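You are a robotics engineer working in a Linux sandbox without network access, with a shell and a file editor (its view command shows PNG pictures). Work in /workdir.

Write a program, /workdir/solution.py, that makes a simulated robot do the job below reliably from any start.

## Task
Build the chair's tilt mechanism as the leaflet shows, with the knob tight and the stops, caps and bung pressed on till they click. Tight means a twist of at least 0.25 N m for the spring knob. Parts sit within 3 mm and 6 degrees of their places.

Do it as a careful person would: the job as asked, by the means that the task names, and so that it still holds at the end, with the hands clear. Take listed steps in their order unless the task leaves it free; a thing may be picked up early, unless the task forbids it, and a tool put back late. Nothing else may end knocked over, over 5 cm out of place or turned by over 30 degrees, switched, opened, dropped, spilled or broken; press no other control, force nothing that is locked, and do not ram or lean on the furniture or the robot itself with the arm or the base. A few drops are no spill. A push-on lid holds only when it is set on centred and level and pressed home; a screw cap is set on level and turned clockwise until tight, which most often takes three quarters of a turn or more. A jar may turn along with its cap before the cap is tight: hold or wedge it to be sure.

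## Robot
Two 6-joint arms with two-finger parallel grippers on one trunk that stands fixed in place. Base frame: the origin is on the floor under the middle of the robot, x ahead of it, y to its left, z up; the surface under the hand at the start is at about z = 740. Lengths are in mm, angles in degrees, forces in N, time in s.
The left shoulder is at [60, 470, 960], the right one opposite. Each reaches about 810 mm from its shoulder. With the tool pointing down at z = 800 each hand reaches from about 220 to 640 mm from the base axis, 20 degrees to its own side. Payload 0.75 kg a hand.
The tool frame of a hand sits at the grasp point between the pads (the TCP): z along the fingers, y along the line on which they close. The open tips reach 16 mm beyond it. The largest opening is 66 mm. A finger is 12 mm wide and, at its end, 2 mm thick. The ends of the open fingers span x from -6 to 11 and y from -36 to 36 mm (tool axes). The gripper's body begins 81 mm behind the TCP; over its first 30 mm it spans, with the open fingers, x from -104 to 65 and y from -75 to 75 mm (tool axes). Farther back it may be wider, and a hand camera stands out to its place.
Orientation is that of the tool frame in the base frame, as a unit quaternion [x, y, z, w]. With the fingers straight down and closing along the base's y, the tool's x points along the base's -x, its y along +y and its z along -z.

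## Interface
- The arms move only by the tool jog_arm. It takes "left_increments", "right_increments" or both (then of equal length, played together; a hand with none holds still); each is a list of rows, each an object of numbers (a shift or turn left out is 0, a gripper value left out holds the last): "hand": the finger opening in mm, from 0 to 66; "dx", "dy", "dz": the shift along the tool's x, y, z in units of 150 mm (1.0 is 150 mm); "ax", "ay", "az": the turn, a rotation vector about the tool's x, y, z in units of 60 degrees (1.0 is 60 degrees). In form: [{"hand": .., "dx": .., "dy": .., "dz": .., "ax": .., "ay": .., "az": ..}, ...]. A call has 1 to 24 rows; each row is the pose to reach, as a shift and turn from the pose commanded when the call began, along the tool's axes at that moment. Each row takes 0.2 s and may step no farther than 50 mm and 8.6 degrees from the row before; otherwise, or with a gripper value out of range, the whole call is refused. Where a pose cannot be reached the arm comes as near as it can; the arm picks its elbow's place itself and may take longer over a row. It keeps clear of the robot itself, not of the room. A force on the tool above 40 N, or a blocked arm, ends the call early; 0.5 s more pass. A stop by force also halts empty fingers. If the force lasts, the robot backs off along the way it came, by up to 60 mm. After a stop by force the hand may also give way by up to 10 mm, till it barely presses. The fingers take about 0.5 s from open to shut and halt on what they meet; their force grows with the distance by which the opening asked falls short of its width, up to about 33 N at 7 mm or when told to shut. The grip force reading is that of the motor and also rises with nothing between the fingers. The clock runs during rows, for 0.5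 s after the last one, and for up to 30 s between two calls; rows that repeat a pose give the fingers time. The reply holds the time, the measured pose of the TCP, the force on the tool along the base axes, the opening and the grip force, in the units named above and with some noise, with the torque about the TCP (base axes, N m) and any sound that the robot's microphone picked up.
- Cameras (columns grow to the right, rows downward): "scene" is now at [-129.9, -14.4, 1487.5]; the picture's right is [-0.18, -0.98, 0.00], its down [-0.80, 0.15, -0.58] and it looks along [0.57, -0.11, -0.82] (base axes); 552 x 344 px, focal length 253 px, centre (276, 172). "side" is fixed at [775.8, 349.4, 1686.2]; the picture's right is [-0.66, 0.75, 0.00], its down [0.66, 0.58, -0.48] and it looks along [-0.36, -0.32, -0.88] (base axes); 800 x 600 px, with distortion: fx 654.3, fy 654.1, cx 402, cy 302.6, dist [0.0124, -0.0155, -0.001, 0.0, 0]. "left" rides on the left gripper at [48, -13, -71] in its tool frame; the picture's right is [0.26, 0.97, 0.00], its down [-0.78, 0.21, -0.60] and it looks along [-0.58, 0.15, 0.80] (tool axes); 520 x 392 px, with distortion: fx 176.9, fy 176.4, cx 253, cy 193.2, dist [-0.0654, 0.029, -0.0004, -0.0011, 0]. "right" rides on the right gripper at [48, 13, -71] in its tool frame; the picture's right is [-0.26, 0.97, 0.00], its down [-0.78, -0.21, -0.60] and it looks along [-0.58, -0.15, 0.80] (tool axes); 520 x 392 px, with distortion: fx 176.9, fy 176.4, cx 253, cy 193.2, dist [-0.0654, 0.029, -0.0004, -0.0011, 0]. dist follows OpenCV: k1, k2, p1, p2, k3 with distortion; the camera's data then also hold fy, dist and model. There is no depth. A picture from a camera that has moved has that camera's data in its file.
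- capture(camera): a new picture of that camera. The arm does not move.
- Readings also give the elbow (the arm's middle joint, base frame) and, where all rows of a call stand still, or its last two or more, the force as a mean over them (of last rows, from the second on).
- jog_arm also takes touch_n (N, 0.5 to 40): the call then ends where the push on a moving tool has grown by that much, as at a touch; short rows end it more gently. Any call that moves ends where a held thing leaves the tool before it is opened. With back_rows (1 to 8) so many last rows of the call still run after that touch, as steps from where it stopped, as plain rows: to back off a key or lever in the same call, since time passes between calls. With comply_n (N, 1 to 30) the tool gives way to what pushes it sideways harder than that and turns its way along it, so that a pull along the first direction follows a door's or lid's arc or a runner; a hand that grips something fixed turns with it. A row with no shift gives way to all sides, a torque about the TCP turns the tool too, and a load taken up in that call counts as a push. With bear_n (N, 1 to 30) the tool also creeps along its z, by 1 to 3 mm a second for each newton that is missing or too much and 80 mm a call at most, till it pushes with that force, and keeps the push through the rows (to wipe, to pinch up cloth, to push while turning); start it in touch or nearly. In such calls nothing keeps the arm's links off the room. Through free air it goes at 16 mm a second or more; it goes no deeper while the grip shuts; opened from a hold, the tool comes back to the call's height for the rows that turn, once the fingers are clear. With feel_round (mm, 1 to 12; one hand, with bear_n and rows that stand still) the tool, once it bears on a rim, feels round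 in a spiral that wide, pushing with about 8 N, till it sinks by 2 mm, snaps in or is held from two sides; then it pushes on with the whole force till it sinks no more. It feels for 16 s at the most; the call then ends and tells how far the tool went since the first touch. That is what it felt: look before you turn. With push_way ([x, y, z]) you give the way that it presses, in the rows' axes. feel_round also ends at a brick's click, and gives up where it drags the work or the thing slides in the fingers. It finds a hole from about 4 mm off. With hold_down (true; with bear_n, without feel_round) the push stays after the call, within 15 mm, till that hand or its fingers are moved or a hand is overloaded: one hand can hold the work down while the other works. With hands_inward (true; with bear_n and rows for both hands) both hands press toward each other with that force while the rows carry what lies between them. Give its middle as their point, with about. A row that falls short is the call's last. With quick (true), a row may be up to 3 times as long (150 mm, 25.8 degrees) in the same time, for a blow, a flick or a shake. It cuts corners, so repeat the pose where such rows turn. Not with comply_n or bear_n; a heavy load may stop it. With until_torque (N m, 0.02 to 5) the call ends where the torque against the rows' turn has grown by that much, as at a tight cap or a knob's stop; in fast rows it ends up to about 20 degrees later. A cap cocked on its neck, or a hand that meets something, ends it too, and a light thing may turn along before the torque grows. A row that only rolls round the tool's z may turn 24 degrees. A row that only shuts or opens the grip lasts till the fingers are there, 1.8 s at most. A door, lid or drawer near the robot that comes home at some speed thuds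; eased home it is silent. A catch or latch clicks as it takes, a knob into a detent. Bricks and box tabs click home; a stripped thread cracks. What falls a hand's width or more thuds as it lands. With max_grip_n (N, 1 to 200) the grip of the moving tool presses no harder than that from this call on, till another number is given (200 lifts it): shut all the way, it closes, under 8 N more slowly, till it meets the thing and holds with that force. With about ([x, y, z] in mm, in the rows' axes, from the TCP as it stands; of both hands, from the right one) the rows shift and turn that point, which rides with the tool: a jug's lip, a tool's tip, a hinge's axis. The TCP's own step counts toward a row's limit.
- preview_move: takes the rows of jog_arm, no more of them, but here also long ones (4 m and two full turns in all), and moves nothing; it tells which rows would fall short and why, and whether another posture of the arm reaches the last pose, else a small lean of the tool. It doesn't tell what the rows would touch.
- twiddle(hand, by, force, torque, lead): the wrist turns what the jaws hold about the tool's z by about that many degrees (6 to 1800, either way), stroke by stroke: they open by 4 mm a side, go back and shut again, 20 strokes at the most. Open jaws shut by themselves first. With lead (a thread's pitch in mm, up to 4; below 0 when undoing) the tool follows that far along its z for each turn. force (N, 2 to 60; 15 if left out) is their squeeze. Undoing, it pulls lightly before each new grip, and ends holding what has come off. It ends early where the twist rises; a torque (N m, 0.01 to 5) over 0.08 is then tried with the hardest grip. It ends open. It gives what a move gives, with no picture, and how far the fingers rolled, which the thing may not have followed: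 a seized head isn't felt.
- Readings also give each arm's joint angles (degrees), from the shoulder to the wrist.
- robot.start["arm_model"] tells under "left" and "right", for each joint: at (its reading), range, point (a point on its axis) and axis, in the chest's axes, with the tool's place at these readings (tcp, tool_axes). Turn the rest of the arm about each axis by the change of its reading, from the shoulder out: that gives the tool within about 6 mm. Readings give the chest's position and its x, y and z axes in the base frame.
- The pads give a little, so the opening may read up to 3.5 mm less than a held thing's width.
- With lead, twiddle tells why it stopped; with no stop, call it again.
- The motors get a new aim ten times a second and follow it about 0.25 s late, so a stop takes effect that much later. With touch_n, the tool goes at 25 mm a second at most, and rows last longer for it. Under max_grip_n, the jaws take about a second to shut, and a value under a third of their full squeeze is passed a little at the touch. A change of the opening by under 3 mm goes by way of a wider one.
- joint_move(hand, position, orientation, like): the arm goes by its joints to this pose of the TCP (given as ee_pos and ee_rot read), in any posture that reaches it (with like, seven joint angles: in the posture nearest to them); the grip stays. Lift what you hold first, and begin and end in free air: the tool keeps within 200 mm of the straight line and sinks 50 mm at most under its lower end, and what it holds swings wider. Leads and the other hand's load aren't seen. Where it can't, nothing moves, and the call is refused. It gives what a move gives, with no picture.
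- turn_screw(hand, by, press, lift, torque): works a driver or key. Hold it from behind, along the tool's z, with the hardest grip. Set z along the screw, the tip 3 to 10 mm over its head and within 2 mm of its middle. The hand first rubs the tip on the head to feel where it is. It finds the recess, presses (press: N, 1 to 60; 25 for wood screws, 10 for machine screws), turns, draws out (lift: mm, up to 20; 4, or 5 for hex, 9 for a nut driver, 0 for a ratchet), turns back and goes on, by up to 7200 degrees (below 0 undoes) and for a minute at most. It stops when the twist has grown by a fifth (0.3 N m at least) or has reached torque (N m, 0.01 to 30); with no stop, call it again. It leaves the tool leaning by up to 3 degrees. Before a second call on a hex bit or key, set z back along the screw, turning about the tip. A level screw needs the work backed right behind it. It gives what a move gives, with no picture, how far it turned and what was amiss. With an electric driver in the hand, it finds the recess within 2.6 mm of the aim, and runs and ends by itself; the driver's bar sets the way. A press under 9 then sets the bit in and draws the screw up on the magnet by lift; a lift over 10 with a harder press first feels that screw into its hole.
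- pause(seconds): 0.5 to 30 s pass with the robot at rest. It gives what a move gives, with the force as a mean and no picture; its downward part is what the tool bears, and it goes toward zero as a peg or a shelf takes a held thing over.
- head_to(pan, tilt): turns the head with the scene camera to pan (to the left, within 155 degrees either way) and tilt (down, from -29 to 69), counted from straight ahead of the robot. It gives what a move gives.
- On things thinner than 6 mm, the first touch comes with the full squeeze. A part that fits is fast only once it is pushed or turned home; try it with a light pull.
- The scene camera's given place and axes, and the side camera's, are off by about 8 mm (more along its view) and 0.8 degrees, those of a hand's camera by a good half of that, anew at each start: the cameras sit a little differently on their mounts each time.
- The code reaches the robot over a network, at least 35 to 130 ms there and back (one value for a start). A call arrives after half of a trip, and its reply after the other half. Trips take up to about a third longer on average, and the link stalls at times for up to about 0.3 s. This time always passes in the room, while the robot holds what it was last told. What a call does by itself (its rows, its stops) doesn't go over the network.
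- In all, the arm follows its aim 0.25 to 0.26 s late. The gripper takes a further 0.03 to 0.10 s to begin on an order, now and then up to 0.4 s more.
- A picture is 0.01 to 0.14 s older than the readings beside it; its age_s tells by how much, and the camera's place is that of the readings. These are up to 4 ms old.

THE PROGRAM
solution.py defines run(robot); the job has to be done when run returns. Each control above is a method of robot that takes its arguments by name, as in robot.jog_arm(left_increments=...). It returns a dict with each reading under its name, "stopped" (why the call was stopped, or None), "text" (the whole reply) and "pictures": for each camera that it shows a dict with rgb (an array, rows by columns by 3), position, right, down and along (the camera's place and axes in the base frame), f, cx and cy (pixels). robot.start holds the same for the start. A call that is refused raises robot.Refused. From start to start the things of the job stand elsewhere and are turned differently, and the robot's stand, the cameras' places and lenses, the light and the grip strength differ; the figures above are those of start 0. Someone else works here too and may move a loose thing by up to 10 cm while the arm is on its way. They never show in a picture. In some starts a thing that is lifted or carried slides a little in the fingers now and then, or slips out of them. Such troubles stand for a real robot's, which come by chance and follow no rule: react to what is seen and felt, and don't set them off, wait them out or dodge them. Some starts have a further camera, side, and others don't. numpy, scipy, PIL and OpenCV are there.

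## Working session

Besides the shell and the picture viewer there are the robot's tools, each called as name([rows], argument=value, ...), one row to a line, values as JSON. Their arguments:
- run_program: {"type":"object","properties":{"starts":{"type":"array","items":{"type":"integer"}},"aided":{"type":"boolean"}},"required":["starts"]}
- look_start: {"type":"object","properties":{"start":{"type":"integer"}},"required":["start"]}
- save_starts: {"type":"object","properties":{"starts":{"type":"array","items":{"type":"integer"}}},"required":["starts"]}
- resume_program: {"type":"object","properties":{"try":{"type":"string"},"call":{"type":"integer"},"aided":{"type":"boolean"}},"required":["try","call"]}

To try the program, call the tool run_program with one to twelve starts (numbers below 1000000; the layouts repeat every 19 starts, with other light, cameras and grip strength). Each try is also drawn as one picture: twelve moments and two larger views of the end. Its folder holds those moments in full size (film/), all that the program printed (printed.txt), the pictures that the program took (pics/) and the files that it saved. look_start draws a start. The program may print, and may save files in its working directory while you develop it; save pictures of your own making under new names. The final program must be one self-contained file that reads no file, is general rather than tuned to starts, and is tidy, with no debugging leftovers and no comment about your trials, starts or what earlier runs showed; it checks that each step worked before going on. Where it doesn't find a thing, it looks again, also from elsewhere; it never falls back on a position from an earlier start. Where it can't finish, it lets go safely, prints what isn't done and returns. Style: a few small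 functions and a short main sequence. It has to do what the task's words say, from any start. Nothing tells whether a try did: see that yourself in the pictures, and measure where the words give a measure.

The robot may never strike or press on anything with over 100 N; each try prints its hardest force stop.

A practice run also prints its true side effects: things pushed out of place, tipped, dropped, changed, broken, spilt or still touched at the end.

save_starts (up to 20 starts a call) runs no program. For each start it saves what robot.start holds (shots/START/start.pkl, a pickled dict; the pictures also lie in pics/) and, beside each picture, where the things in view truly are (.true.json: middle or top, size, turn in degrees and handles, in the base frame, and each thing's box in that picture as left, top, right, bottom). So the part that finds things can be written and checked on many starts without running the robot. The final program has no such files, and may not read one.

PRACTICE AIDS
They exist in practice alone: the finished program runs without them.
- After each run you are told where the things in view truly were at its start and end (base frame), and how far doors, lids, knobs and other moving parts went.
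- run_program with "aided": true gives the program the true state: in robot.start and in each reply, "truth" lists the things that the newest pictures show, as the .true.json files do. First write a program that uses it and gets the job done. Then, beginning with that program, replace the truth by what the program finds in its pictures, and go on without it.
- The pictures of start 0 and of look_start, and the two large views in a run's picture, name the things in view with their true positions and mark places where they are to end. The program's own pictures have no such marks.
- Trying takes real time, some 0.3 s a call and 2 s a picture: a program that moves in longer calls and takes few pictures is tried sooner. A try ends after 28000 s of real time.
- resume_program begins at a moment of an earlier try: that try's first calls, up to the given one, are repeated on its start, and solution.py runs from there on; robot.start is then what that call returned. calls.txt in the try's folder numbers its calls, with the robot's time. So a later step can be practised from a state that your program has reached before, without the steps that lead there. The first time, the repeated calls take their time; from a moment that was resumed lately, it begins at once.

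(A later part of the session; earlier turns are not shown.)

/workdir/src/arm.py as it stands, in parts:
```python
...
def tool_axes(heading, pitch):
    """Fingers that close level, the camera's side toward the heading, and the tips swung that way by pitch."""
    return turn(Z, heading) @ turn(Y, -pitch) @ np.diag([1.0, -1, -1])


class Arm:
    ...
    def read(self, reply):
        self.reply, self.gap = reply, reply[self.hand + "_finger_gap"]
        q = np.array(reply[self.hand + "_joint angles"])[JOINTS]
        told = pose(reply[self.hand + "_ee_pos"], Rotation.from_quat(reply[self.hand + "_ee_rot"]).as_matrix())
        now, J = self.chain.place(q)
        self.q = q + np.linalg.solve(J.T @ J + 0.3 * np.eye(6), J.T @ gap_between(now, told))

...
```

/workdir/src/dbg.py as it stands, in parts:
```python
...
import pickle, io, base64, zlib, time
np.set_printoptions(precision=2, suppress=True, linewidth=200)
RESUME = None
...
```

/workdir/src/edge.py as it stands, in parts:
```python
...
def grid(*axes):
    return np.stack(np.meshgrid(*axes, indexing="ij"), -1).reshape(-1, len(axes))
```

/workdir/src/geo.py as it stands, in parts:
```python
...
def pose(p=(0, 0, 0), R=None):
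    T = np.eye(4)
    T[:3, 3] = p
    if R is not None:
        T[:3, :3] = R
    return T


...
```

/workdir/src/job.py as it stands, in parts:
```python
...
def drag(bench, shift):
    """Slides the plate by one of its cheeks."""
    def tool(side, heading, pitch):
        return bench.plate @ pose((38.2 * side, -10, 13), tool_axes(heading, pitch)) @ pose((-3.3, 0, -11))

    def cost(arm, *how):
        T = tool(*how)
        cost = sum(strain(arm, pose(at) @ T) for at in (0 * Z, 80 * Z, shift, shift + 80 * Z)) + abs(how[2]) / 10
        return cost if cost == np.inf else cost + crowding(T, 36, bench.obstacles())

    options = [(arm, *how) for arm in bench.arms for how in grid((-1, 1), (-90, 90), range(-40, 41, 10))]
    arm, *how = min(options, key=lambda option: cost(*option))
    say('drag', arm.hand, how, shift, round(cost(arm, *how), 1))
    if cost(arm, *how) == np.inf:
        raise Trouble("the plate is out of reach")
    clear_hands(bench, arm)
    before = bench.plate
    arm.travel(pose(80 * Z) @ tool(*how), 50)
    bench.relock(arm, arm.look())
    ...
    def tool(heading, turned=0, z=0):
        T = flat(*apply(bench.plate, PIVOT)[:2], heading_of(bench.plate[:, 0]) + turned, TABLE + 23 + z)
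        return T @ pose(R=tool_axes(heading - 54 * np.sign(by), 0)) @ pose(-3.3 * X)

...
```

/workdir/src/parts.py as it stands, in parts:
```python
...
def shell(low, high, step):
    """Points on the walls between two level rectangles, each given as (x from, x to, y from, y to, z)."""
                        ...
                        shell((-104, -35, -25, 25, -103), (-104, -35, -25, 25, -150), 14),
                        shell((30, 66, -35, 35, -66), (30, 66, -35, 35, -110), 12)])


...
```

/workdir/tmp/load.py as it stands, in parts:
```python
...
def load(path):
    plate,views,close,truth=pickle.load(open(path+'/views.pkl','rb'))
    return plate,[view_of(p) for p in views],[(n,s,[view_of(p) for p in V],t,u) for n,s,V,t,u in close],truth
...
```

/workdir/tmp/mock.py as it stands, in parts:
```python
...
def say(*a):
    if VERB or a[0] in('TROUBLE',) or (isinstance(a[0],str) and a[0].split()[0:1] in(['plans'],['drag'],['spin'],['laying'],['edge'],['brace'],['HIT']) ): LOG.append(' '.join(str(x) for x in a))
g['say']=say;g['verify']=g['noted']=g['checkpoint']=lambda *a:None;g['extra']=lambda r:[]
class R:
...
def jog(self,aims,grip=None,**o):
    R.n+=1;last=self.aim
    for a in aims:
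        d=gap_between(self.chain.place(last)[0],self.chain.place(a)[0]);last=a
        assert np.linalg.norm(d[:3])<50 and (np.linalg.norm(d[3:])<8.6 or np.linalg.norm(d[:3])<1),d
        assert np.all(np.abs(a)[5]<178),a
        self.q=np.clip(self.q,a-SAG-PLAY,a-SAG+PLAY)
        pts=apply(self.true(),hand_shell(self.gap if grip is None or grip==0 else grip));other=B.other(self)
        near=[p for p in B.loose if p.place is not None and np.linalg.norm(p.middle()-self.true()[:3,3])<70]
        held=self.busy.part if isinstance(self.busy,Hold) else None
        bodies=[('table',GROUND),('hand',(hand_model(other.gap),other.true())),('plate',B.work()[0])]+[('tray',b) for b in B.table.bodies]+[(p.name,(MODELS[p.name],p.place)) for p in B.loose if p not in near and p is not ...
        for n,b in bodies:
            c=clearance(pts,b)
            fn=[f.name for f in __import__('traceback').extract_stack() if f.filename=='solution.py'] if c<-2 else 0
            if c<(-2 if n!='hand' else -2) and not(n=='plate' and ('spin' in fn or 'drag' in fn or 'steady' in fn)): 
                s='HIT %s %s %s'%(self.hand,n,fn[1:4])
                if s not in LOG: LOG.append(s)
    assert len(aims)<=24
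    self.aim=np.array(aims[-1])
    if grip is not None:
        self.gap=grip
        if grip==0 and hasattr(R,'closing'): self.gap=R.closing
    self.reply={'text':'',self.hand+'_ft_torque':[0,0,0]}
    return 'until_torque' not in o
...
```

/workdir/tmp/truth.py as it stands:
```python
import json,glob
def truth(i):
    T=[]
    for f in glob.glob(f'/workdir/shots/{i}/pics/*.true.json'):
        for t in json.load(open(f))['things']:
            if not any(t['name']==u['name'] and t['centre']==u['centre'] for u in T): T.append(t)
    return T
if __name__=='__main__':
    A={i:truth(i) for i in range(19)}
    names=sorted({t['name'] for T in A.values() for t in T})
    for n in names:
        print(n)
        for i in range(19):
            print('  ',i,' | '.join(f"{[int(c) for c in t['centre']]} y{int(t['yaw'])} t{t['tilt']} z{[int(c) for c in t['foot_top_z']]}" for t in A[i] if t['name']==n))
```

```bash
cd /workdir; python - <<'E'
import re
s=open('src/job.py').read()
s=s.replace('''    def tool(side, heading, pitch):
        return bench.plate @ pose((38.2 * side, -10, 13), tool_axes(heading, pitch)) @ pose((-3.3, 0, -11))
''','''    def tool(side, heading, pitch, height):
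        return bench.plate @ pose((38.2 * side, -10, height), tool_axes(heading, pitch)) @ pose((-3.3, 0, -11))
''')
s=s.replace("for at in (0 * Z, 80 * Z, shift, shift + 80 * Z)) + abs(how[2]) / 10","for at in (0 * Z, 80 * Z, shift, shift + 80 * Z)) + abs(how[2]) / 10 + how[3] / 7")
s=s.replace("grid((-1, 1), (-90, 90), range(-40, 41, 10))]","grid((-1, 1), (-90, 90), range(-40, 41, 10), (13, 22))]")
open('src/job.py','w').write(s)
E
python build.py aid y2; cd tmp; (OMP_NUM_THREADS=1 timeout 500 python mock.py 0 > m0.txt 2>&1 & OMP_NUM_THREADS=1 timeout 500 python mock.py 15 > m15.txt 2>&1; wait); cat m0.txt m15.txt
```

```text
===== 0 fitted 15 calls 464 44 s
edge 271 site [371.03 -70.  ]
drag right [np.int64(1), np.int64(90), np.int64(-20), np.int64(22)] [-153.81  -39.75    0.  ] 12.3
spin right 131 90 86.21748158672631
plans stop [None, ('left', np.float64(6.4))]
plans stop [None, ('left', np.float64(7.6))]
plans stop [None, ('left', np.float64(21.4))]
HIT left plate ['offer', 'move', 'follow']
HIT left plate ['offer', 'line_up', 'land']
HIT left plate ['push_home', 'enter', 'line_up']
HIT left plate ['push_home', 'enter', 'drive']
HIT left plate ['push_home', 'drive', 'urge']
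HIT left plate ['push_home', 'relax', 'push']
HIT left plate ['let_go', 'relax', 'push']
plans rocker [None, ('left', np.float64(0.0))]
plans bush [('right', np.float64(5.5))]
brace left 4.1 (-62, 18, 4) 270 15
HIT left table ['steady', '__init__', 'push']
HIT right plate ['push_home', 'drive', 'urge']
HIT right plate ['push_home', 'relax', 'push']
HIT right plate ['let_go', 'relax', 'push']
plans bush [('left', np.float64(5.5))]
HIT left table ['steady', 'let_go', 'relax']
HIT left table ['steady', 'let_go', 'retreat']
brace right 1.9 (62, 40, 4) 0 0
HIT right table ['steady', '__init__', 'push']
plans pin [('right', np.float64(2.3))]
HIT right table ['steady', 'let_go', 'relax']
HIT right table ['steady', 'let_go', 'retreat']
plans pin cap [('left', np.float64(1.4))]
plans lever [('left', np.float64(2.8))]
brace right 2.9 (62, -88, 4) 90 0
plans lever cap [('right', np.float64(3.0))]
plans seat [('right', np.float64(5.7)), None]
plans spring []
   laying 0 right [ 466.03 -385.    752.  ] 4.2
plans spring [('right', np.float64(0.3)), None]
plans washer [('right', np.float64(1.6)), None]
plans knob []
   laying 0 right [ 541.03 -370.    752.  ] 0.5
plans knob [('right', np.float64(0.3)), None]
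plans bung [('right', np.float64(2.4)), None]
===== 15 fitted 15 calls 429 44 s
edge 204 site [334. -30.]
   laying 0 right [ 489. -295.  752.] 0.2
drag right [np.int64(1), np.int64(-90), np.int64(0), np.int64(22)] [-76. -15.   0.] 3.6
plans stop [('right', np.float64(15.1)), ('left', np.float64(6.1))]
plans stop [None, ('left', np.float64(6.1))]
plans stop [None, ('left', np.float64(11.3))]
plans rocker [None, ('left', np.float64(0.1))]
plans bush [('right', np.float64(6.4))]
brace left 1.9 (-62, 40, 4) 180 0
HIT left table ['steady', '__init__', 'push']
HIT right plate ['push_home', 'drive', 'urge']
HIT right plate ['push_home', 'relax', 'push']
HIT right plate ['let_go', 'relax', 'push']
plans bush [('left', np.float64(6.2))]
HIT left table ['steady', 'let_go', 'relax']
HIT left table ['steady', 'let_go', 'retreat']
brace right 1.9 (62, 40, 4) 150 0
HIT right table ['steady', '__init__', 'push']
HIT left plate ['push_home', 'drive', 'urge']
HIT left plate ['push_home', 'relax', 'push']
plans pin [('right', np.float64(3.0))]
HIT right table ['steady', 'let_go', 'relax']
HIT right table ['steady', 'let_go', 'retreat']
plans pin cap [('left', np.float64(2.3))]
plans lever [('left', np.float64(4.1))]
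brace right 4.9 (62, -88, 4) 90 15
plans lever cap [('right', np.float64(3.7))]
plans seat [('right', np.float64(5.7)), None]
plans spring [('right', np.float64(0.3)), None]
plans washer [('right', np.float64(1.6)), None]
plans knob [('right', np.float64(0.3)), None]
plans bung [('right', np.float64(2.7)), None]
```

```bash
cd /workdir; python - <<'E'
s=open('src/parts.py').read()
s=s.replace('''                        shell((30, 66, -35, 35, -66), (30, 66, -35, 35, -110), 12)])
''','''                        shell((30, 66, -35, 35, -66), (30, 66, -35, 35, -110), 12),
                        grid(np.arange(-35, 36, 7), np.linspace(-75, 75, 22), [-81]),
                        grid(np.linspace(-104, -35, 11), np.linspace(-25, 25, 8), [-103]),
                        grid(np.linspace(30, 66, 6), np.arange(-35, 36, 7), [-66])])
''')
open('src/parts.py','w').write(s)
s=open('tmp/mock.py').read()
s=s.replace("if c<(-2 if n!='hand' else -2) and not(","if c<-2 and not {'push','let_go'}&set(fn) and not(")
s=s.replace("LOG.append(' '.join(str(x) for x in a))","LOG.append(' '.join(str(x) for x in a))\nnp.set_printoptions(legacy='1.25',precision=0)")
open('tmp/mock.py','w').write(s)
s=open('src/dbg.py').read()
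s=s.replace("np.set_printoptions(precision=2, suppress=True, linewidth=200)","np.set_printoptions(precision=1, suppress=True, linewidth=200, legacy='1.25')")
open('src/dbg.py','w').write(s)
E
python -c "import numpy; print(numpy.__version__)"; python build.py aid y2; cd tmp; (OMP_NUM_THREADS=1 nohup python mock.py 0 1 2 3 4 5 6 7 8 9 > ma.txt 2>&1 &) ; (OMP_NUM_THREADS=1 nohup python mock.py 10 11 12 13 14 16 17 18 > mb.txt 2>&1 &); cat ../show.py
```

```text
2.3.5
import sys;sys.path.insert(0,'/workdir/lib');sys.path.append('/workdir/dev')
from dbg import *
from sheet import sheet
run=sys.argv[1];st,log,*base=pickle.load(open(f'/workdir/runs/{run}/log.pkl','rb'));log=[('',)]*(base[0] if base else 0)+log;notes=pickle.load(open(f'/workdir/runs/{run}/notes.pkl','rb'))
N={}
for n in notes: N[n[0]]=n
idx=[i for i,l in enumerate(log) if l[0]=='capture']
if len(sys.argv)<3: print([(i,log[i][1]['camera'][0]+('*' if i in N else '')) for i in idx]);sys.exit()
sel=[int(a) for a in sys.argv[2].split(',')];z=int(sys.argv[3]) if len(sys.argv)>3 else 2
crop=[int(a) for a in sys.argv[4].split(',')] if len(sys.argv)>4 else (0,260,60,460)
ims=[]
for i in sel:
    v=View(list(log[i][2]['pictures'].values())[0]);im=cv2.resize((255*(v.rgb/255)**.7).astype(np.uint8),None,fx=z,fy=z,interpolation=cv2.INTER_CUBIC)
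    if i in N:
        _,h,mount,gap,B=N[i];B=[(MODELS[n] if isinstance(n,str) else n,T) for n,T in B];F=[(FINGERS[s],inv(mount)@pose(Y*s*gap/2)) for s in(-1,1)]
        for k,b in enumerate(B):
            P=outline(v,b,F+B[:k]+B[k+1:],2,len(sys.argv)>5)[0]
            for p in v.pixels(apply(b[1],P)): cv2.circle(im,tuple(np.round(((p+.5)*z-.5)*16).astype(int)),11,[(0,255,0),(255,0,255),(0,255,255)][min(k,2)],-1,cv2.LINE_AA,4)
    ims.append(im[crop[0]*z:crop[1]*z,crop[2]*z:crop[3]*z])
sheet(ims,max(1,min(len(ims),1700//ims[0].shape[1])),labels=sel)
```

run_program(starts=[15,2,19], aided=true)

```text
start 15: the program ran to its end; ended at 1236 s after 676 calls; force stops 0; side effects: none; picture: runs/042_start15/film.png
truly, at the start (base frame, mm): cheek plate middle [410.0, -15.0, 786.0], turned -90.0 degrees; socket rocker middle [549.0, 329.0, 785.0], turned -1.0 degrees; pivot bush middle [379.0, 311.0, 776.0], turned 89.0 degrees; pivot bush middle [345.0, -263.0, 776.0], turned 90.0 degrees; pivot pin middle [270.0, -333.0, 776.0], turned -25.0 degrees; paddle lever middle [304.0, 334.0, 776.0], turned -53.0 degrees; spring seat middle [420.0, -260.0, 766.0], turned -90.0 degrees; tension spring middle [585.0, -368.0, 762.0], turned 125.0 degrees; thrust washer middle [420.0, -402.0, 764.0], turned -90.0 degrees; tilt stop middle [341.0, 334.0, 758.0], turned -4.0 degrees; tilt stop middle [429.0, 98.0, 746.0], turned 40.0 degrees; tilt stop middle [361.0, 174.0, 746.0], turned -120.0 degrees; pin cap middle [381.0, 394.0, 776.0], turned 7.0 degrees; lever cap middle [345.0, -349.0, 776.0], turned 63.0 degrees; spring knob middle [312.0, -188.0, 756.0], turned -89.0 degrees; socket bung middle [497.0, -452.0, 752.0], turned 45.0 degrees
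truly, at the end (base frame, mm): cheek plate middle [319.0, -34.0, 786.0], turned -90.0 degrees; socket rocker middle [543.0, 358.0, 785.0], turned 3.0 degrees; pivot bush middle [372.0, 335.0, 776.0], turned 97.0 degrees; pivot bush middle [345.0, -263.0, 776.0], turned 90.0 degrees; pivot pin middle [270.0, -332.0, 776.0], turned -22.0 degrees; paddle lever middle [295.0, 346.0, 776.0], turned -136.0 degrees; spring seat middle [420.0, -260.0, 766.0], turned -90.0 degrees; tension spring middle [585.0, -368.0, 762.0], turned 125.0 degrees; thrust washer middle [420.0, -402.0, 764.0], turned -90.0 degrees; tilt stop middle [409.0, -46.0, 750.0], turned 118.0 degrees; tilt stop middle [248.0, -14.0, 750.0], turned -111.0 degrees; tilt stop middle [247.0, -52.0, 750.0], turned 180.0 degrees; pin cap middle [363.0, 416.0, 776.0], turned -83.0 degrees; lever cap middle [345.0, -349.0, 776.0], turned 63.0 degrees; spring knob middle [495.0, -262.0, 768.0], turned 128.0 degrees; socket bung middle [497.0, -452.0, 752.0], turned 45.0 degrees
fitted 3

start 2: the program ran to its end; ended at 1833 s after 1174 calls; force stops 0; side effects: none; picture: runs/042_start2/film.png
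truly, at the start (base frame, mm): cheek plate middle [433.0, -100.0, 786.0], turned -81.0 degrees; socket rocker middle [565.0, 220.0, 785.0], turned 0.0 degrees; pivot bush middle [395.0, 198.0, 776.0], turned 90.0 degrees; pivot bush middle [395.0, -363.0, 776.0], turned 90.0 degrees; pivot pin middle [320.0, -433.0, 776.0], turned -26.0 degrees; paddle lever middle [320.0, 220.0, 776.0], turned -52.0 degrees; spring seat middle [470.0, -360.0, 766.0], turned -90.0 degrees; tension spring middle [552.0, -525.0, 774.0], turned -176.0 degrees; thrust washer middle [470.0, -502.0, 764.0], turned -90.0 degrees; tilt stop middle [432.0, 386.0, 746.0], turned -178.0 degrees; tilt stop middle [589.0, -75.0, 746.0], turned -127.0 degrees; tilt stop middle [632.0, 177.0, 746.0], turned -106.0 degrees; pin cap middle [395.0, 281.0, 776.0], turned 8.0 degrees; lever cap middle [395.0, -449.0, 776.0], turned 64.0 degrees; spring knob middle [563.0, -409.0, 768.0], turned 111.0 degrees; socket bung middle [315.0, -310.0, 752.0], turned -77.0 degrees
truly, at the end (base frame, mm): cheek plate middle [371.0, -133.0, 786.0], turned -88.0 degrees; socket rocker middle [378.0, -133.0, 781.0], turned -86.0 degrees; pivot bush middle [359.0, -91.0, 770.0], turned 98.0 degrees; pivot bush middle [363.0, -176.0, 770.0], turned 61.0 degrees; pivot pin middle [361.0, -136.0, 769.0], turned 154.0 degrees; paddle lever middle [307.0, -81.0, 769.0], turned -82.0 degrees; spring seat middle [417.0, -132.0, 770.0], turned -104.0 degrees; tension spring middle [415.0, -136.0, 798.0], turned -40.0 degrees; thrust washer middle [510.0, -277.0, 742.0], turned -13.0 degrees; tilt stop middle [461.0, -142.0, 750.0], turned -146.0 degrees; tilt stop middle [298.0, -117.0, 750.0], turned 115.0 degrees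; tilt stop middle [300.0, -155.0, 750.0], turned -164.0 degrees; pin cap middle [358.0, -70.0, 769.0], turned 46.0 degrees; lever cap middle [311.0, -177.0, 771.0], turned -132.0 degrees; spring knob middle [563.0, -409.0, 768.0], turned 111.0 degrees; socket bung middle [435.0, -278.0, 752.0], turned -41.0 degrees
fitted 12

start 19: the program ran to its end; ended at 1234 s after 691 calls; force stops 0; side effects: none; picture: runs/042_start19/film.png
truly, at the start (base frame, mm): cheek plate middle [520.0, -39.0, 786.0], turned 151.0 degrees; socket rocker middle [615.0, 270.0, 785.0], turned 0.0 degrees; pivot bush middle [445.0, 248.0, 776.0], turned 90.0 degrees; pivot bush middle [414.0, -308.0, 776.0], turned 88.0 degrees; pivot pin middle [337.0, -375.0, 776.0], turned -25.0 degrees; paddle lever middle [370.0, 270.0, 776.0], turned -52.0 degrees; spring seat middle [489.0, -307.0, 766.0], turned -92.0 degrees; tension spring middle [324.0, -524.0, 755.0], turned -177.0 degrees; thrust washer middle [485.0, -449.0, 764.0], turned -92.0 degrees; tilt stop middle [496.0, 266.0, 758.0], turned 14.0 degrees; tilt stop middle [424.0, 177.0, 758.0], turned -50.0 degrees; tilt stop middle [530.0, 132.0, 746.0], turned -143.0 degrees; pin cap middle [445.0, 331.0, 776.0], turned 8.0 degrees; lever cap middle [411.0, -394.0, 776.0], turned 61.0 degrees; spring knob middle [570.0, -261.0, 764.0], turned 2.0 degrees; socket bung middle [435.0, -251.0, 752.0], turned -88.0 degrees
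truly, at the end (base frame, mm): cheek plate middle [379.0, -88.0, 786.0], turned -93.0 degrees; socket rocker middle [532.0, 93.0, 765.0], turned -93.0 degrees; pivot bush middle [445.0, 248.0, 776.0], turned 90.0 degrees; pivot bush middle [414.0, -308.0, 776.0], turned 88.0 degrees; pivot pin middle [337.0, -375.0, 776.0], turned -25.0 degrees; paddle lever middle [370.0, 270.0, 776.0], turned -42.0 degrees; spring seat middle [489.0, -307.0, 766.0], turned -92.0 degrees; tension spring middle [324.0, -524.0, 755.0], turned -177.0 degrees; thrust washer middle [485.0, -449.0, 764.0], turned -92.0 degrees; tilt stop middle [468.0, -104.0, 750.0], turned 162.0 degrees; tilt stop middle [308.0, -65.0, 750.0], turned 68.0 degrees; tilt stop middle [306.0, -104.0, 750.0], turned -146.0 degrees; pin cap middle [445.0, 331.0, 776.0], turned 9.0 degrees; lever cap middle [411.0, -394.0, 776.0], turned 61.0 degrees; spring knob middle [570.0, -261.0, 764.0], turned 2.0 degrees; socket bung middle [435.0, -251.0, 752.0], turned -88.0 degrees
fitted 3
```

```bash
cd /workdir; grep -v -E "^ +(land|u[0-9]+|L |plate)|CHECK" runs/042_start15/out.txt | cut -c1-200 | sed -n 14,200p
```

```text
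detect spring 0.60(585 -368) 0.29(580 -358) 0.27(576 -338)
detect bung 0.81(497 -451) 0.80(498 -450) 0.75(505 -466)
detect stop 0.76(432 97) 0.77(365 174) 0.88(343 335) 0.17(270 -285) 0.20(251 -324)
edge 182.5 site [322.5 -30. ] trays [array([427.5, 330. ]), array([ 392.5, -327.5])]
===== 0 stop #60
plate at [413.3 -14.5] 0
inspect knob right (0, -5, 75) [ 315.1 -186.5  754.2] 0.67 (array([ 313.2, -187.7,  739.3,    0.4,    1.6,   -0. ]), 0)
   true [ 1.7  0.2 -0.2] tilt 0 2
   laying 0 right [ 497.5 -265.   752. ] 0.5
take knob right 0.5 [ 313.7 -187.8  755.8] [   0.     4.5   29.4  104.1 -104.1   37.9]
   first [-0.2  2.1  0.5] [-0.2  0.6  0.5  0.1 -0.3 -0.1] [143 167] [0.7]
   second [ 0.4 -0.3  0.3  0.  -0.2 -0. ] [249 339] [0.7]
   true [1.9 1.9 0.7] tilt 0 1
   grasp [ 0.4  0.2  0.4  0.1  0.2 -0.2] 46.6
TROUBLE the right arm was stopped: stopped in row 6 (right hand): the held thing left the tool; the commanded pose is now the measured one #78
===== 0 stop #78
recover knob 0.0 [ 312.8 -186.5  775. ]
plate at [413.3 -14.5] 0
inspect knob right (0, -5, 75) [ 313.2 -186.7  768.5] 0.75 (array([ 312. , -196.7,  739.1,    1. ,    1.6,   -0. ]), 0)
   true [ 1.5  1.  -0.4] tilt 0 2
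   laying 0 right [ 497.5 -265.   752. ] 0.6
take knob right 0.6 [ 312.5 -197.   755.6] [  0.    0.   31.  127.3 127.3   0. ]
   first [0.4 0.6 1.2] [ 0.4  0.6  1.2  0.   0.  -0. ] [123 167] [0.6]
   second [-0.1  0.4  0.7  0.2 -0.1 -0.1] [251 342] [0.6]
   true [1.8 2.1 1.4] tilt 0 2
   grasp [-1.1 -0.7  0.4 -0.  -0.1  0.2] 47.6
drag right [1, -90, 0, 22] [-90.8 -15.6   0. ] 3.6
plate at [324.4 -33.8] 1
inspect stop left (0, -20, 75) [432.7  97.6 748.2] 0.8 (array([431.5,  98. , 740.7,  -0.1,  -0.2,  -0. ]), 0.2671484583669398)
   true [ 2.5 -0.   0.7] tilt 0 0
plans stop [('right', 14.3), ('left', 6.1)]
take stop left 6.1 [431.5  98.  746.7] [  2.9  -1.6  19.5  46.6 173.9   0. ]
   first [ 0.2  0.  -0.2] [ 0.2  0.  -0.2  0.2 -0.2  0. ] [80 80] [0.8]
   second [-0.   0.1  0.6  0.2 -0.4  0. ] [170 170] [0.8]
   true [2.7 0.1 1.1] tilt 0 1
   grasp [-0.4  0.   0.8  0.  -0.   0.1] 16.8
   held [ 0.5  0.2 -0.2 -0.   0.1  0. ] [51 53] [0.8]
   held [ 0.5  0.1 -0.1 -0.   0.1  0. ] [49 53] [0.9]
   held [ 0.5  0.2 -0.2 -0.   0.1  0. ] [49 53] [0.9]
     seen [-0.1  0.2  1.5] ['heard: pop'] #163
   seated [ 0.3  0.4  1.3 -0.  -0.   0. ] [64 80] [1.]
   TRUE stop [ 0.3 -0.3 -0. ] yaw -20.0 tilt 0 plate [321.0, -34.0] -91.0
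===== 1 stop #167
plate at [322.9 -33.1] 1
inspect stop left (0, -5, 75) [365.7 174.2 747.7] 0.81 (array([363.8, 174.3, 741.6,  -0.4,  -0.8,   0. ]), 0.2918621517035376)
   true [2.7 0.3 1.6] tilt 0 1
plans stop [None, ('left', 5.7)]
take stop left 5.7 [363.7 174.3 747.6] [  2.9  -1.6  19.5  46.6 173.9   0. ]
   first [ 0.   0.6 -0.2] [ 0.   0.6 -0.2 -0.1 -0.  -0. ] [78 80] [0.8]
   second [ 0.  -0.3  0.2 -0.3 -0.1 -0.1] [172 172] [0.8]
   true [2.8 0.5 1.6] tilt 0 1
   grasp [-0.9  0.3  0.4  0.  -0.3  0.1] 16.7
   held [ 0.5  0.   0.1 -0.   0.1  0. ] [54 54] [0.9]
   held [ 0.5  0.1 -0.3 -0.   0.1  0. ] [53 53] [1.]
   held [ 0.4  0.1 -0.3 -0.   0.1  0. ] [53 53] [1.]
     seen [-1.   0.7  2. ] [] #203
   seated [-0.1  0.5  0.5 -0.1 -0.  -0. ] [85 85] [1.]
   TRUE stop [ 0.3 -0.7  0. ] yaw -89.0 tilt 0 plate [321.0, -34.0] -91.0
===== 2 stop #207
plate at [322.6 -33.4] 1
inspect stop left (0, -5, 75) [344.  335.4 760.1] 0.91 (array([343.6, 333. , 753.6,  -0. ,  -0.6,  -0. ]), 0.3196988277177747)
   true [ 2.5 -1.   1.6] tilt 0 1
plans stop [None, ('left', 10.9)]
take stop left 10.9 [343.5 333.  759.6] [   6.8   -3.9   17.   -40.3 -150.3   -8.9]
   first [-0.   0.2 -0.4] [-0.   0.2 -0.4  0.3  0.1  0.1] [78 78] [0.9]
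   second [ 0.1 -0.2  0.   0.4  0.1  0.1] [152 152] [0.9]
   true [ 2.6 -0.9  1.2] tilt 0 1
   grasp [-0.7 -0.5  0.7 -0.1  0.1 -0. ] 16.8
   held [ 0.2  0.2 -0.6 -0.  -0.2 -0. ] [44 44] [0.9]
   held [ 0.2  0.3 -0.9 -0.  -0.2 -0. ] [44 44] [0.9]
   held [ 0.2  0.4 -0.4 -0.  -0.1 -0. ] [40 44] [0.9]
     seen [-0.1  0.6  0.2] [] #237
   seated [-0.   0.4  1.   0.   0.   0. ] [76 80] [1.]
   TRUE stop [ 0. -0. -0.] yaw -152.0 tilt 0 plate [319.0, -34.0] -90.0
===== 3 rocker #241
plate at [321.8 -32.4] 1
plans rocker [None, ('left', 0.3)]
take rocker left 0.3 [552.5 330.  783.9] [ -5.  -51.   32.9 178.5   0.   23.5]
   first [-1.8 -0.   1.5] [ 1.2 -0.   1.5  0.1  1.7  0.2] [506 595] [0.7]
   second [ 0.3 -0.5  0.  -0.2  0.2 -0. ] [ 955 1169] [0.7]
   true [2.  0.5 0.4] tilt 0 2
   grasp [-0.3 -0.2 -0.2 -0.2 -0.2  0.1] 35.5
TROUBLE the left arm was stopped: stopped in row 8 (left hand): the held thing left the tool; the commanded pose is now the measured one #258
===== 3 rocker #258
recover rocker 0.0 [525.3 290.3 879.5]
plate at [321.8 -32.4] 1
inspect rocker left (0, -20, 75) [521.9 307.5 762.1] 0.07 (array([542.3, 316.6, 766.5,   0.3,  -1.2,  74.7]), 0)
detect rocker 0.07(541 316) 0.08(547 274) 0.08(569 365) 0.09(536 303)
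detect rocker 0.42(552 292) 0.30(556 311) 0.33(667 -227) 0.28(552 278)
inspect rocker left (0, -20, 75) [553.9 309.9 789.2] 0.27 (array([553.4, 291.6, 774.7,  -0.2,  -0.9,  -7.1]), 0)
inspect rocker right (0, -20, 75) [ 659.5 -212.9  772.5] 0.04 (array([ 662.7, -210.5,  754.4,    1.9,   -1.1, -144.4]), 0)
detect rocker 0.16(310 -335) 0.53(546 343) 0.33(546 316) 0.19(309 -320)
inspect rocker left (0, -20, 75) [544.8 359.7 784.6] 0.26 (array([547.9, 340.7, 774.5,  -0.1,  -1.1,   1.3]), 0)
inspect rocker left (0, -20, 75) [545.9 333.9 790.3] 0.18 (array([551.5, 332.8, 767.8,  -0.2,  -0.9,   2.3]), 0)
detect rocker 0.23(309 -339) 0.52(546 343) 0.37(547 315) 0.19(310 -314)
inspect rocker left (0, -20, 75) [545.7 359.9 783.6] 0.26 (array([547.2, 340.8, 774.6,  -0.1,  -0.7,   1.5]), 0)
inspect rocker left (0, -20, 75) [545.7 332.  786.9] 0.2 (array([548.5, 331.8, 774.1,   4.8,  -1.8,   3.5]), 0)
TROUBLE the rocker is not to be found #419
===== 3 rocker #419
plate at [321.8 -32.4] 1
detect rocker 0.23(306 -340) 0.54(546 343) 0.36(546 316) 0.20(309 -312)
inspect rocker left (0, -20, 75) [545.  359.7 784.6] 0.26 (array([547.8, 340.7, 774.8,  -0.1,  -1.1,   1.3]), 0)
inspect rocker left (0, -20, 75) [546.1 333.2 791.4] 0.17 (array([551.5, 332.9, 767.5,  -0.7,  -1.2,   2. ]), 0)
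detect rocker 0.22(305 -340) 0.54(546 342) 0.35(547 323) 0.24(308 -310)
inspect rocker left (0, -20, 75) [545.2 359.6 784.2] 0.26 (array([547.3, 340.4, 774.7,  -0.2,  -1. ,   1.5]), 0)
inspect rocker left (0, -20, 75) [545.9 340.1 780.6] 0.23 (array([547.9, 340.7, 774.5,  -0. ,  -1. ,   1.2]), 0)
TROUBLE the rocker is not to be found #547
===== 3 rocker #547
plate at [321.8 -32.4] 1
detect rocker 0.22(307 -339) 0.50(545 342) 0.33(546 316) 0.21(307 -309)
inspect rocker left (0, -20, 75) [544.6 359.6 785.1] 0.26 (array([547.5, 340.8, 774.7,  -0.2,  -1. ,   1.2]), 0)
inspect rocker left (0, -20, 75) [545.4 333.3 789.5] 0.13 (array([548.4, 339.6, 772.5,   2.4,  -7.3, 178.9]), 0)
detect rocker 0.24(306 -340) 0.49(546 343) 0.36(546 315) 0.24(306 -308)
inspect rocker left (0, -20, 75) [545.9 359.9 784.1] 0.27 (array([547.3, 340.7, 774.7,  -0.2,  -1.1,   1.4]), 0)
inspect rocker left (0, -20, 75) [545.8 331.9 787.4] 0.2 (array([547.7, 331.4, 775. ,   2.2,  -1.9,   2. ]), 0)
TROUBLE the rocker is not to be found #675
```

```bash
cd /workdir; cat > tmp/calls.py <<'E'
import sys,pickle,numpy as np
sys.path.insert(0,'/workdir/src')
np.set_printoptions(precision=1,suppress=True,linewidth=200)
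def extra(reply):
    return [l for l in reply['text'].split('\n') if l and not l.startswith(('left_', 'right_', 'chest', 'head pan', 'time_s', 'left joints', 'right joints', 'stops so far'))]
st,log,base=pickle.load(open(f'/workdir/runs/{sys.argv[1]}/log.pkl','rb'))
a,b=int(sys.argv[2]),int(sys.argv[3])
for i in range(a,b+1):
    n,k,o=log[i-1-base]
    if n=='capture':
        print(i,'capture',k['camera'],[(t['name'],t['centre']) for t in o.get('truth',[]) if len(sys.argv)>4 and sys.argv[4] in t['name']]);continue
    h='left' if 'left_increments' in k else 'right'
    rows=k.get(h+'_increments',[{}])
    print(i,o['time_s'],h[0],len(rows),rows[0].get('hand',''),np.array(o[h+'_ee_pos']),'gap',o[h+'_finger_gap'],'F',np.array(o[h+'_ft_force']),[l[:90] for l in extra(o)])
E
python tmp/calls.py 042_start15 248 262 rocker; python tmp/calls.py 042_start15 72 80 knob; ls runs/042_start15 | head -30; cat tmp/ma.txt tmp/mb.txt | grep -E "=====|TROUBLE|HIT"
```

```text
248 capture left [('socket rocker', [549.0, 329.0, 785.0])]
249 403.8 l 2  [539.7 270.4 813.8] gap 47.8 F [-8.1  2.1  1.6] []
250 404.9 l 3  [544.5 269.  805.3] gap 47.8 F [-7.1  2.6  0.4] []
251 405.9 l 2  [543.4 272.  803.7] gap 47.8 F [ 8.4 -4.  -0.9] []
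252 406.8 l 2  [542.2 272.  804.8] gap 47.8 F [-2.4  0.7 -3.6] []
253 407.8 l 2  [544.4 269.  805.8] gap 47.8 F [ 3.6 -1.6 -2.4] []
254 408.7 l 2  [543.3 270.9 805.4] gap 47.8 F [-1.9 -0.1 -2.2] []
255 409.7 l 1 0.0 [543.1 270.5 805.5] gap 35.5 F [ 0.5 -0.5  1. ] []
256 410.6 l 2  [543.1 270.5 805.5] gap 35.5 F [-0.3 -1.9 -0.4] []
257 412.4 l 6  [538.4 272.3 831.1] gap 35.5 F [-0.2  0.4 -7.8] []
258 414.4 l 20  [530.1 248.  913.7] gap 0.0 F [-1.2 -0.6 -0.6] ['stopped in row 8 (left hand): the held thing left the tool; the commanded pose is now the ']
259 415.6 l 3  [530.3 248.6 913.7] gap 0.0 F [-0.8  0.1 -0.8] []
260 416.8 l 3  [530.4 248.7 913.7] gap 0.0 F [-1.4  0.6 -0.2] []
261 417.7 l 1 48.0 [531.3 248.9 913.8] gap 47.9 F [ 2.1 -1.8  0.8] []
262 419.7 l 7  [522.3 253.3 953.3] gap 47.9 F [-0.6 -0.4 -3.1] []
72 138.0 r 2  [ 311.5 -169.4  775.5] gap 58.8 F [-0.7 -1.9 -3.1] []
73 138.9 r 2  [ 310.8 -170.1  773.8] gap 58.8 F [ 1.6  5.  -1.3] []
74 140.3 r 4  [ 310.  -176.3  765.2] gap 58.8 F [1.7 0.8 1.9] []
75 141.3 r 2  [ 310.4 -177.9  765.5] gap 58.8 F [-2.5 -3.4  0.1] []
76 142.7 r 1 0.0 [ 310.9 -177.7  765.8] gap 46.6 F [-2.1 -4.3  0. ] []
77 143.7 r 2  [ 311.1 -177.6  765.8] gap 46.6 F [-1.9 -3.7  0.2] []
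78 146.2 r 6  [ 310.7 -178.8  800.4] gap 0.0 F [-1.9 -3.   0.6] ['stopped in row 6 (right hand): the held thing left the tool; the commanded pose is now the']
79 147.3 r 3  [ 310.8 -178.7  800.4] gap 0.0 F [-1.3 -3.1  1. ] []
80 148.5 r 3  [ 310.8 -178.6  800.4] gap 0.0 F [-2.1 -2.2 -0.1] []
calls.txt
film
film.png
log.pkl
notes.pkl
out.txt
pics
printed.txt
solution.py
state_167.pkl
state_207.pkl
state_241.pkl
state_258.pkl
state_419.pkl
state_547.pkl
state_60.pkl
state_675.pkl
state_78.pkl
===== 0 fitted 15 calls 463 41 s
HIT left plate ['offer', 'move', 'follow']
HIT left plate ['offer', 'line_up', 'land']
HIT left plate ['push_home', 'enter', 'line_up']
===== 1 fitted 13 calls 510 72 s
TROUBLE 13 the knob cannot be brought to its place ['make_ready']
TROUBLE 13 the knob cannot be brought to its place ['make_ready']
===== 2 fitted 15 calls 472 108 s
===== 3 fitted 13 calls 510 114 s
TROUBLE 13 the knob cannot be brought to its place ['make_ready']
TROUBLE 13 the knob cannot be brought to its place ['make_ready']
===== 4 fitted 15 calls 480 42 s
===== 5 fitted 15 calls 423 31 s
===== 6 fitted 15 calls 444 31 s
HIT left plate ['offer', 'move', 'follow']
HIT left plate ['offer', 'line_up', 'land']
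HIT left plate ['push_home', 'enter', 'line_up']
===== 7 fitted 15 calls 437 35 s
HIT left plate ['offer', 'move', 'follow']
HIT left plate ['offer', 'line_up', 'land']
HIT left plate ['push_home', 'enter', 'line_up']
===== 8 fitted 15 calls 494 38 s
===== 9 fitted 0 calls 37 8 s
TROUBLE 0 the plate is out of reach ['place_plate', 'drag']
TROUBLE 0 the plate is out of reach ['place_plate', 'drag']
===== 10 fitted 15 calls 498 55 s
HIT left plate ['offer', 'move', 'follow']
HIT left plate ['offer', 'line_up', 'land']
HIT left plate ['push_home', 'enter', 'line_up']
===== 11 fitted 15 calls 467 50 s
===== 12 fitted 15 calls 443 70 s
===== 13 fitted 15 calls 475 129 s
===== 14 fitted 15 calls 453 40 s
===== 16 fitted 15 calls 471 38 s
===== 17 fitted 15 calls 534 48 s
HIT left plate ['offer', 'move', 'follow']
HIT left plate ['offer', 'line_up', 'land']
HIT left plate ['push_home', 'enter', 'line_up']
===== 18 fitted 15 calls 502 44 s
```

View /workdir/runs/042_start15/film.png

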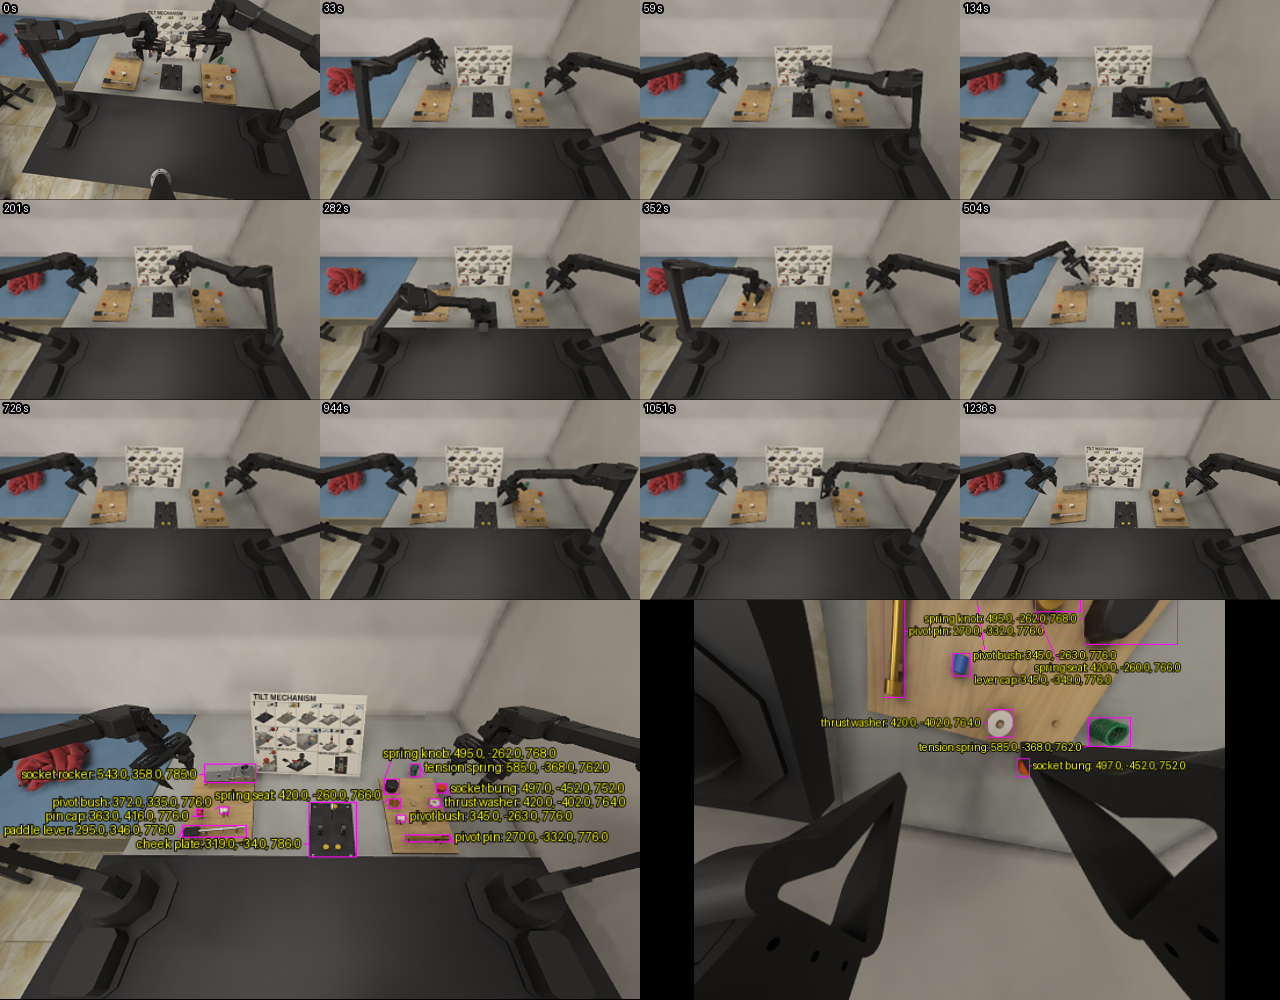

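```bash
cd /workdir; ls -la --time-style=full-iso runs/042_start{15,2,19}/state* | awk '{print $7,$9}' | sort | cut -c1-8,19- | tr '\n' ' '; python tmp/calls.py 042_start15 262 290 rocker | grep capt; nproc; ps aux | head -20 | cut -c1-150
```

```text
03:25:17 runs/042_start15/state_60.pkl 03:25:18 runs/042_start19/state_60.pkl 03:25:19 runs/042_start2/state_59.pkl 03:25:55 runs/042_start15/state_78.pkl 03:27:17 runs/042_start19/state_141.pkl 03:27:29 runs/042_start2/state_146.pkl 03:27:58 runs/042_start15/state_167.pkl 03:28:24 runs/042_start19/state_191.pkl 03:28:53 runs/042_start15/state_207.pkl 03:29:03 runs/042_start2/state_213.pkl 03:29:49 runs/042_start15/state_241.pkl 03:30:13 runs/042_start15/state_258.pkl 03:30:17 runs/042_start19/state_260.pkl 03:30:51 runs/042_start2/state_287.pkl 03:32:16 runs/042_start19/state_319.pkl 03:32:28 runs/042_start2/state_338.pkl 03:34:58 runs/042_start2/state_395.pkl 03:36:44 runs/042_start15/state_419.pkl 03:36:54 runs/042_start2/state_441.pkl 03:37:31 runs/042_start19/state_462.pkl 03:40:30 runs/042_start2/state_510.pkl 03:40:44 runs/042_start15/state_547.pkl 03:41:08 runs/042_start19/state_576.pkl 03:42:34 runs/042_start2/state_551.pkl 03:44:32 runs/042_start19/state_690.pkl 03:44:38 runs/042_start2/state_615.pkl 03:44:45 runs/042_start15/state_675.pkl 03:47:13 runs/042_start2/state_660.pkl 03:49:01 runs/042_start2/state_707.pkl 03:50:13 runs/042_start2/state_752.pkl 03:51:45 runs/042_start2/state_797.pkl 03:55:10 runs/042_start2/state_945.pkl 03:57:39 runs/042_start2/state_1059.pkl 04:00:33 runs/042_start2/state_1173.pkl 265 capture left [('socket rocker', [551.0, 310.0, 785.0])]
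267 capture left [('socket rocker', [551.0, 310.0, 785.0])]
269 capture left [('socket rocker', [551.0, 310.0, 785.0])]
272 capture left [('socket rocker', [551.0, 310.0, 785.0])]
274 capture left [('socket rocker', [551.0, 310.0, 785.0])]
276 capture left [('socket rocker', [551.0, 310.0, 785.0])]
278 capture left [('socket rocker', [551.0, 310.0, 785.0])]
280 capture left [('socket rocker', [551.0, 310.0, 785.0])]
283 capture left [('socket rocker', [551.0, 310.0, 785.0])]
285 capture left [('socket rocker', [551.0, 310.0, 785.0])]
288 capture right [('socket rocker', [551.0, 310.0, 785.0])]
290 capture right [('socket rocker', [543.0, 358.0, 785.0])]
2
USER       PID %CPU %MEM    VSZ   RSS TTY      STAT START   TIME COMMAND
root         1  0.3  0.3  68176 15912 ?        S<Ll Dec23   1:37 /process_api --firecracker-init --addr 0.0.0.0:2024 --max-ws-buffer-size 32768 --bloc
root         2  0.0  0.0      0     0 ?        S    Dec23   0:00 [kthreadd]
root         3  0.0  0.0      0     0 ?        S    Dec23   0:00 [pool_workqueue_release]
root         4  0.0  0.0      0     0 ?        I<   Dec23   0:00 [kworker/R-rcu_gp]
root         5  0.0  0.0      0     0 ?        I<   Dec23   0:00 [kworker/R-sync_wq]
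root         6  0.0  0.0      0     0 ?        I<   Dec23   0:00 [kworker/R-kvfree_rcu_reclaim]
root         7  0.0  0.0      0     0 ?        I<   Dec23   0:00 [kworker/R-slub_flushwq]
root         8  0.0  0.0      0     0 ?        I<   Dec23   0:00 [kworker/R-netns]
root        10  0.0  0.0      0     0 ?        I<   Dec23   0:00 [kworker/0:0H-kblockd]
root        13  0.0  0.0      0     0 ?        I<   Dec23   0:00 [kworker/R-mm_percpu_wq]
root        14  0.0  0.0      0     0 ?        S    Dec23   0:00 [ksoftirqd/0]
root        15  0.0  0.0      0     0 ?        I    Dec23   0:05 [rcu_preempt]
root        16  0.0  0.0      0     0 ?        S    Dec23   0:00 [rcu_exp_par_gp_kthread_worker/0]
root        17  0.0  0.0      0     0 ?        S    Dec23   0:00 [rcu_exp_gp_kthread_worker]
root        18  0.0  0.0      0     0 ?        S    Dec23   0:00 [migration/0]
root        19  0.0  0.0      0     0 ?        I<   Dec23   0:00 [kworker/R-vmap_drain]
root        20  0.0  0.0      0     0 ?        I<   Dec23   0:00 [kworker/R-vmap_drain_helpers]
root        21  0.0  0.0      0     0 ?        S    Dec23   0:00 [cpuhp/0]
root        22  0.0  0.0      0     0 ?        S    Dec23   0:00 [cpuhp/1]
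```

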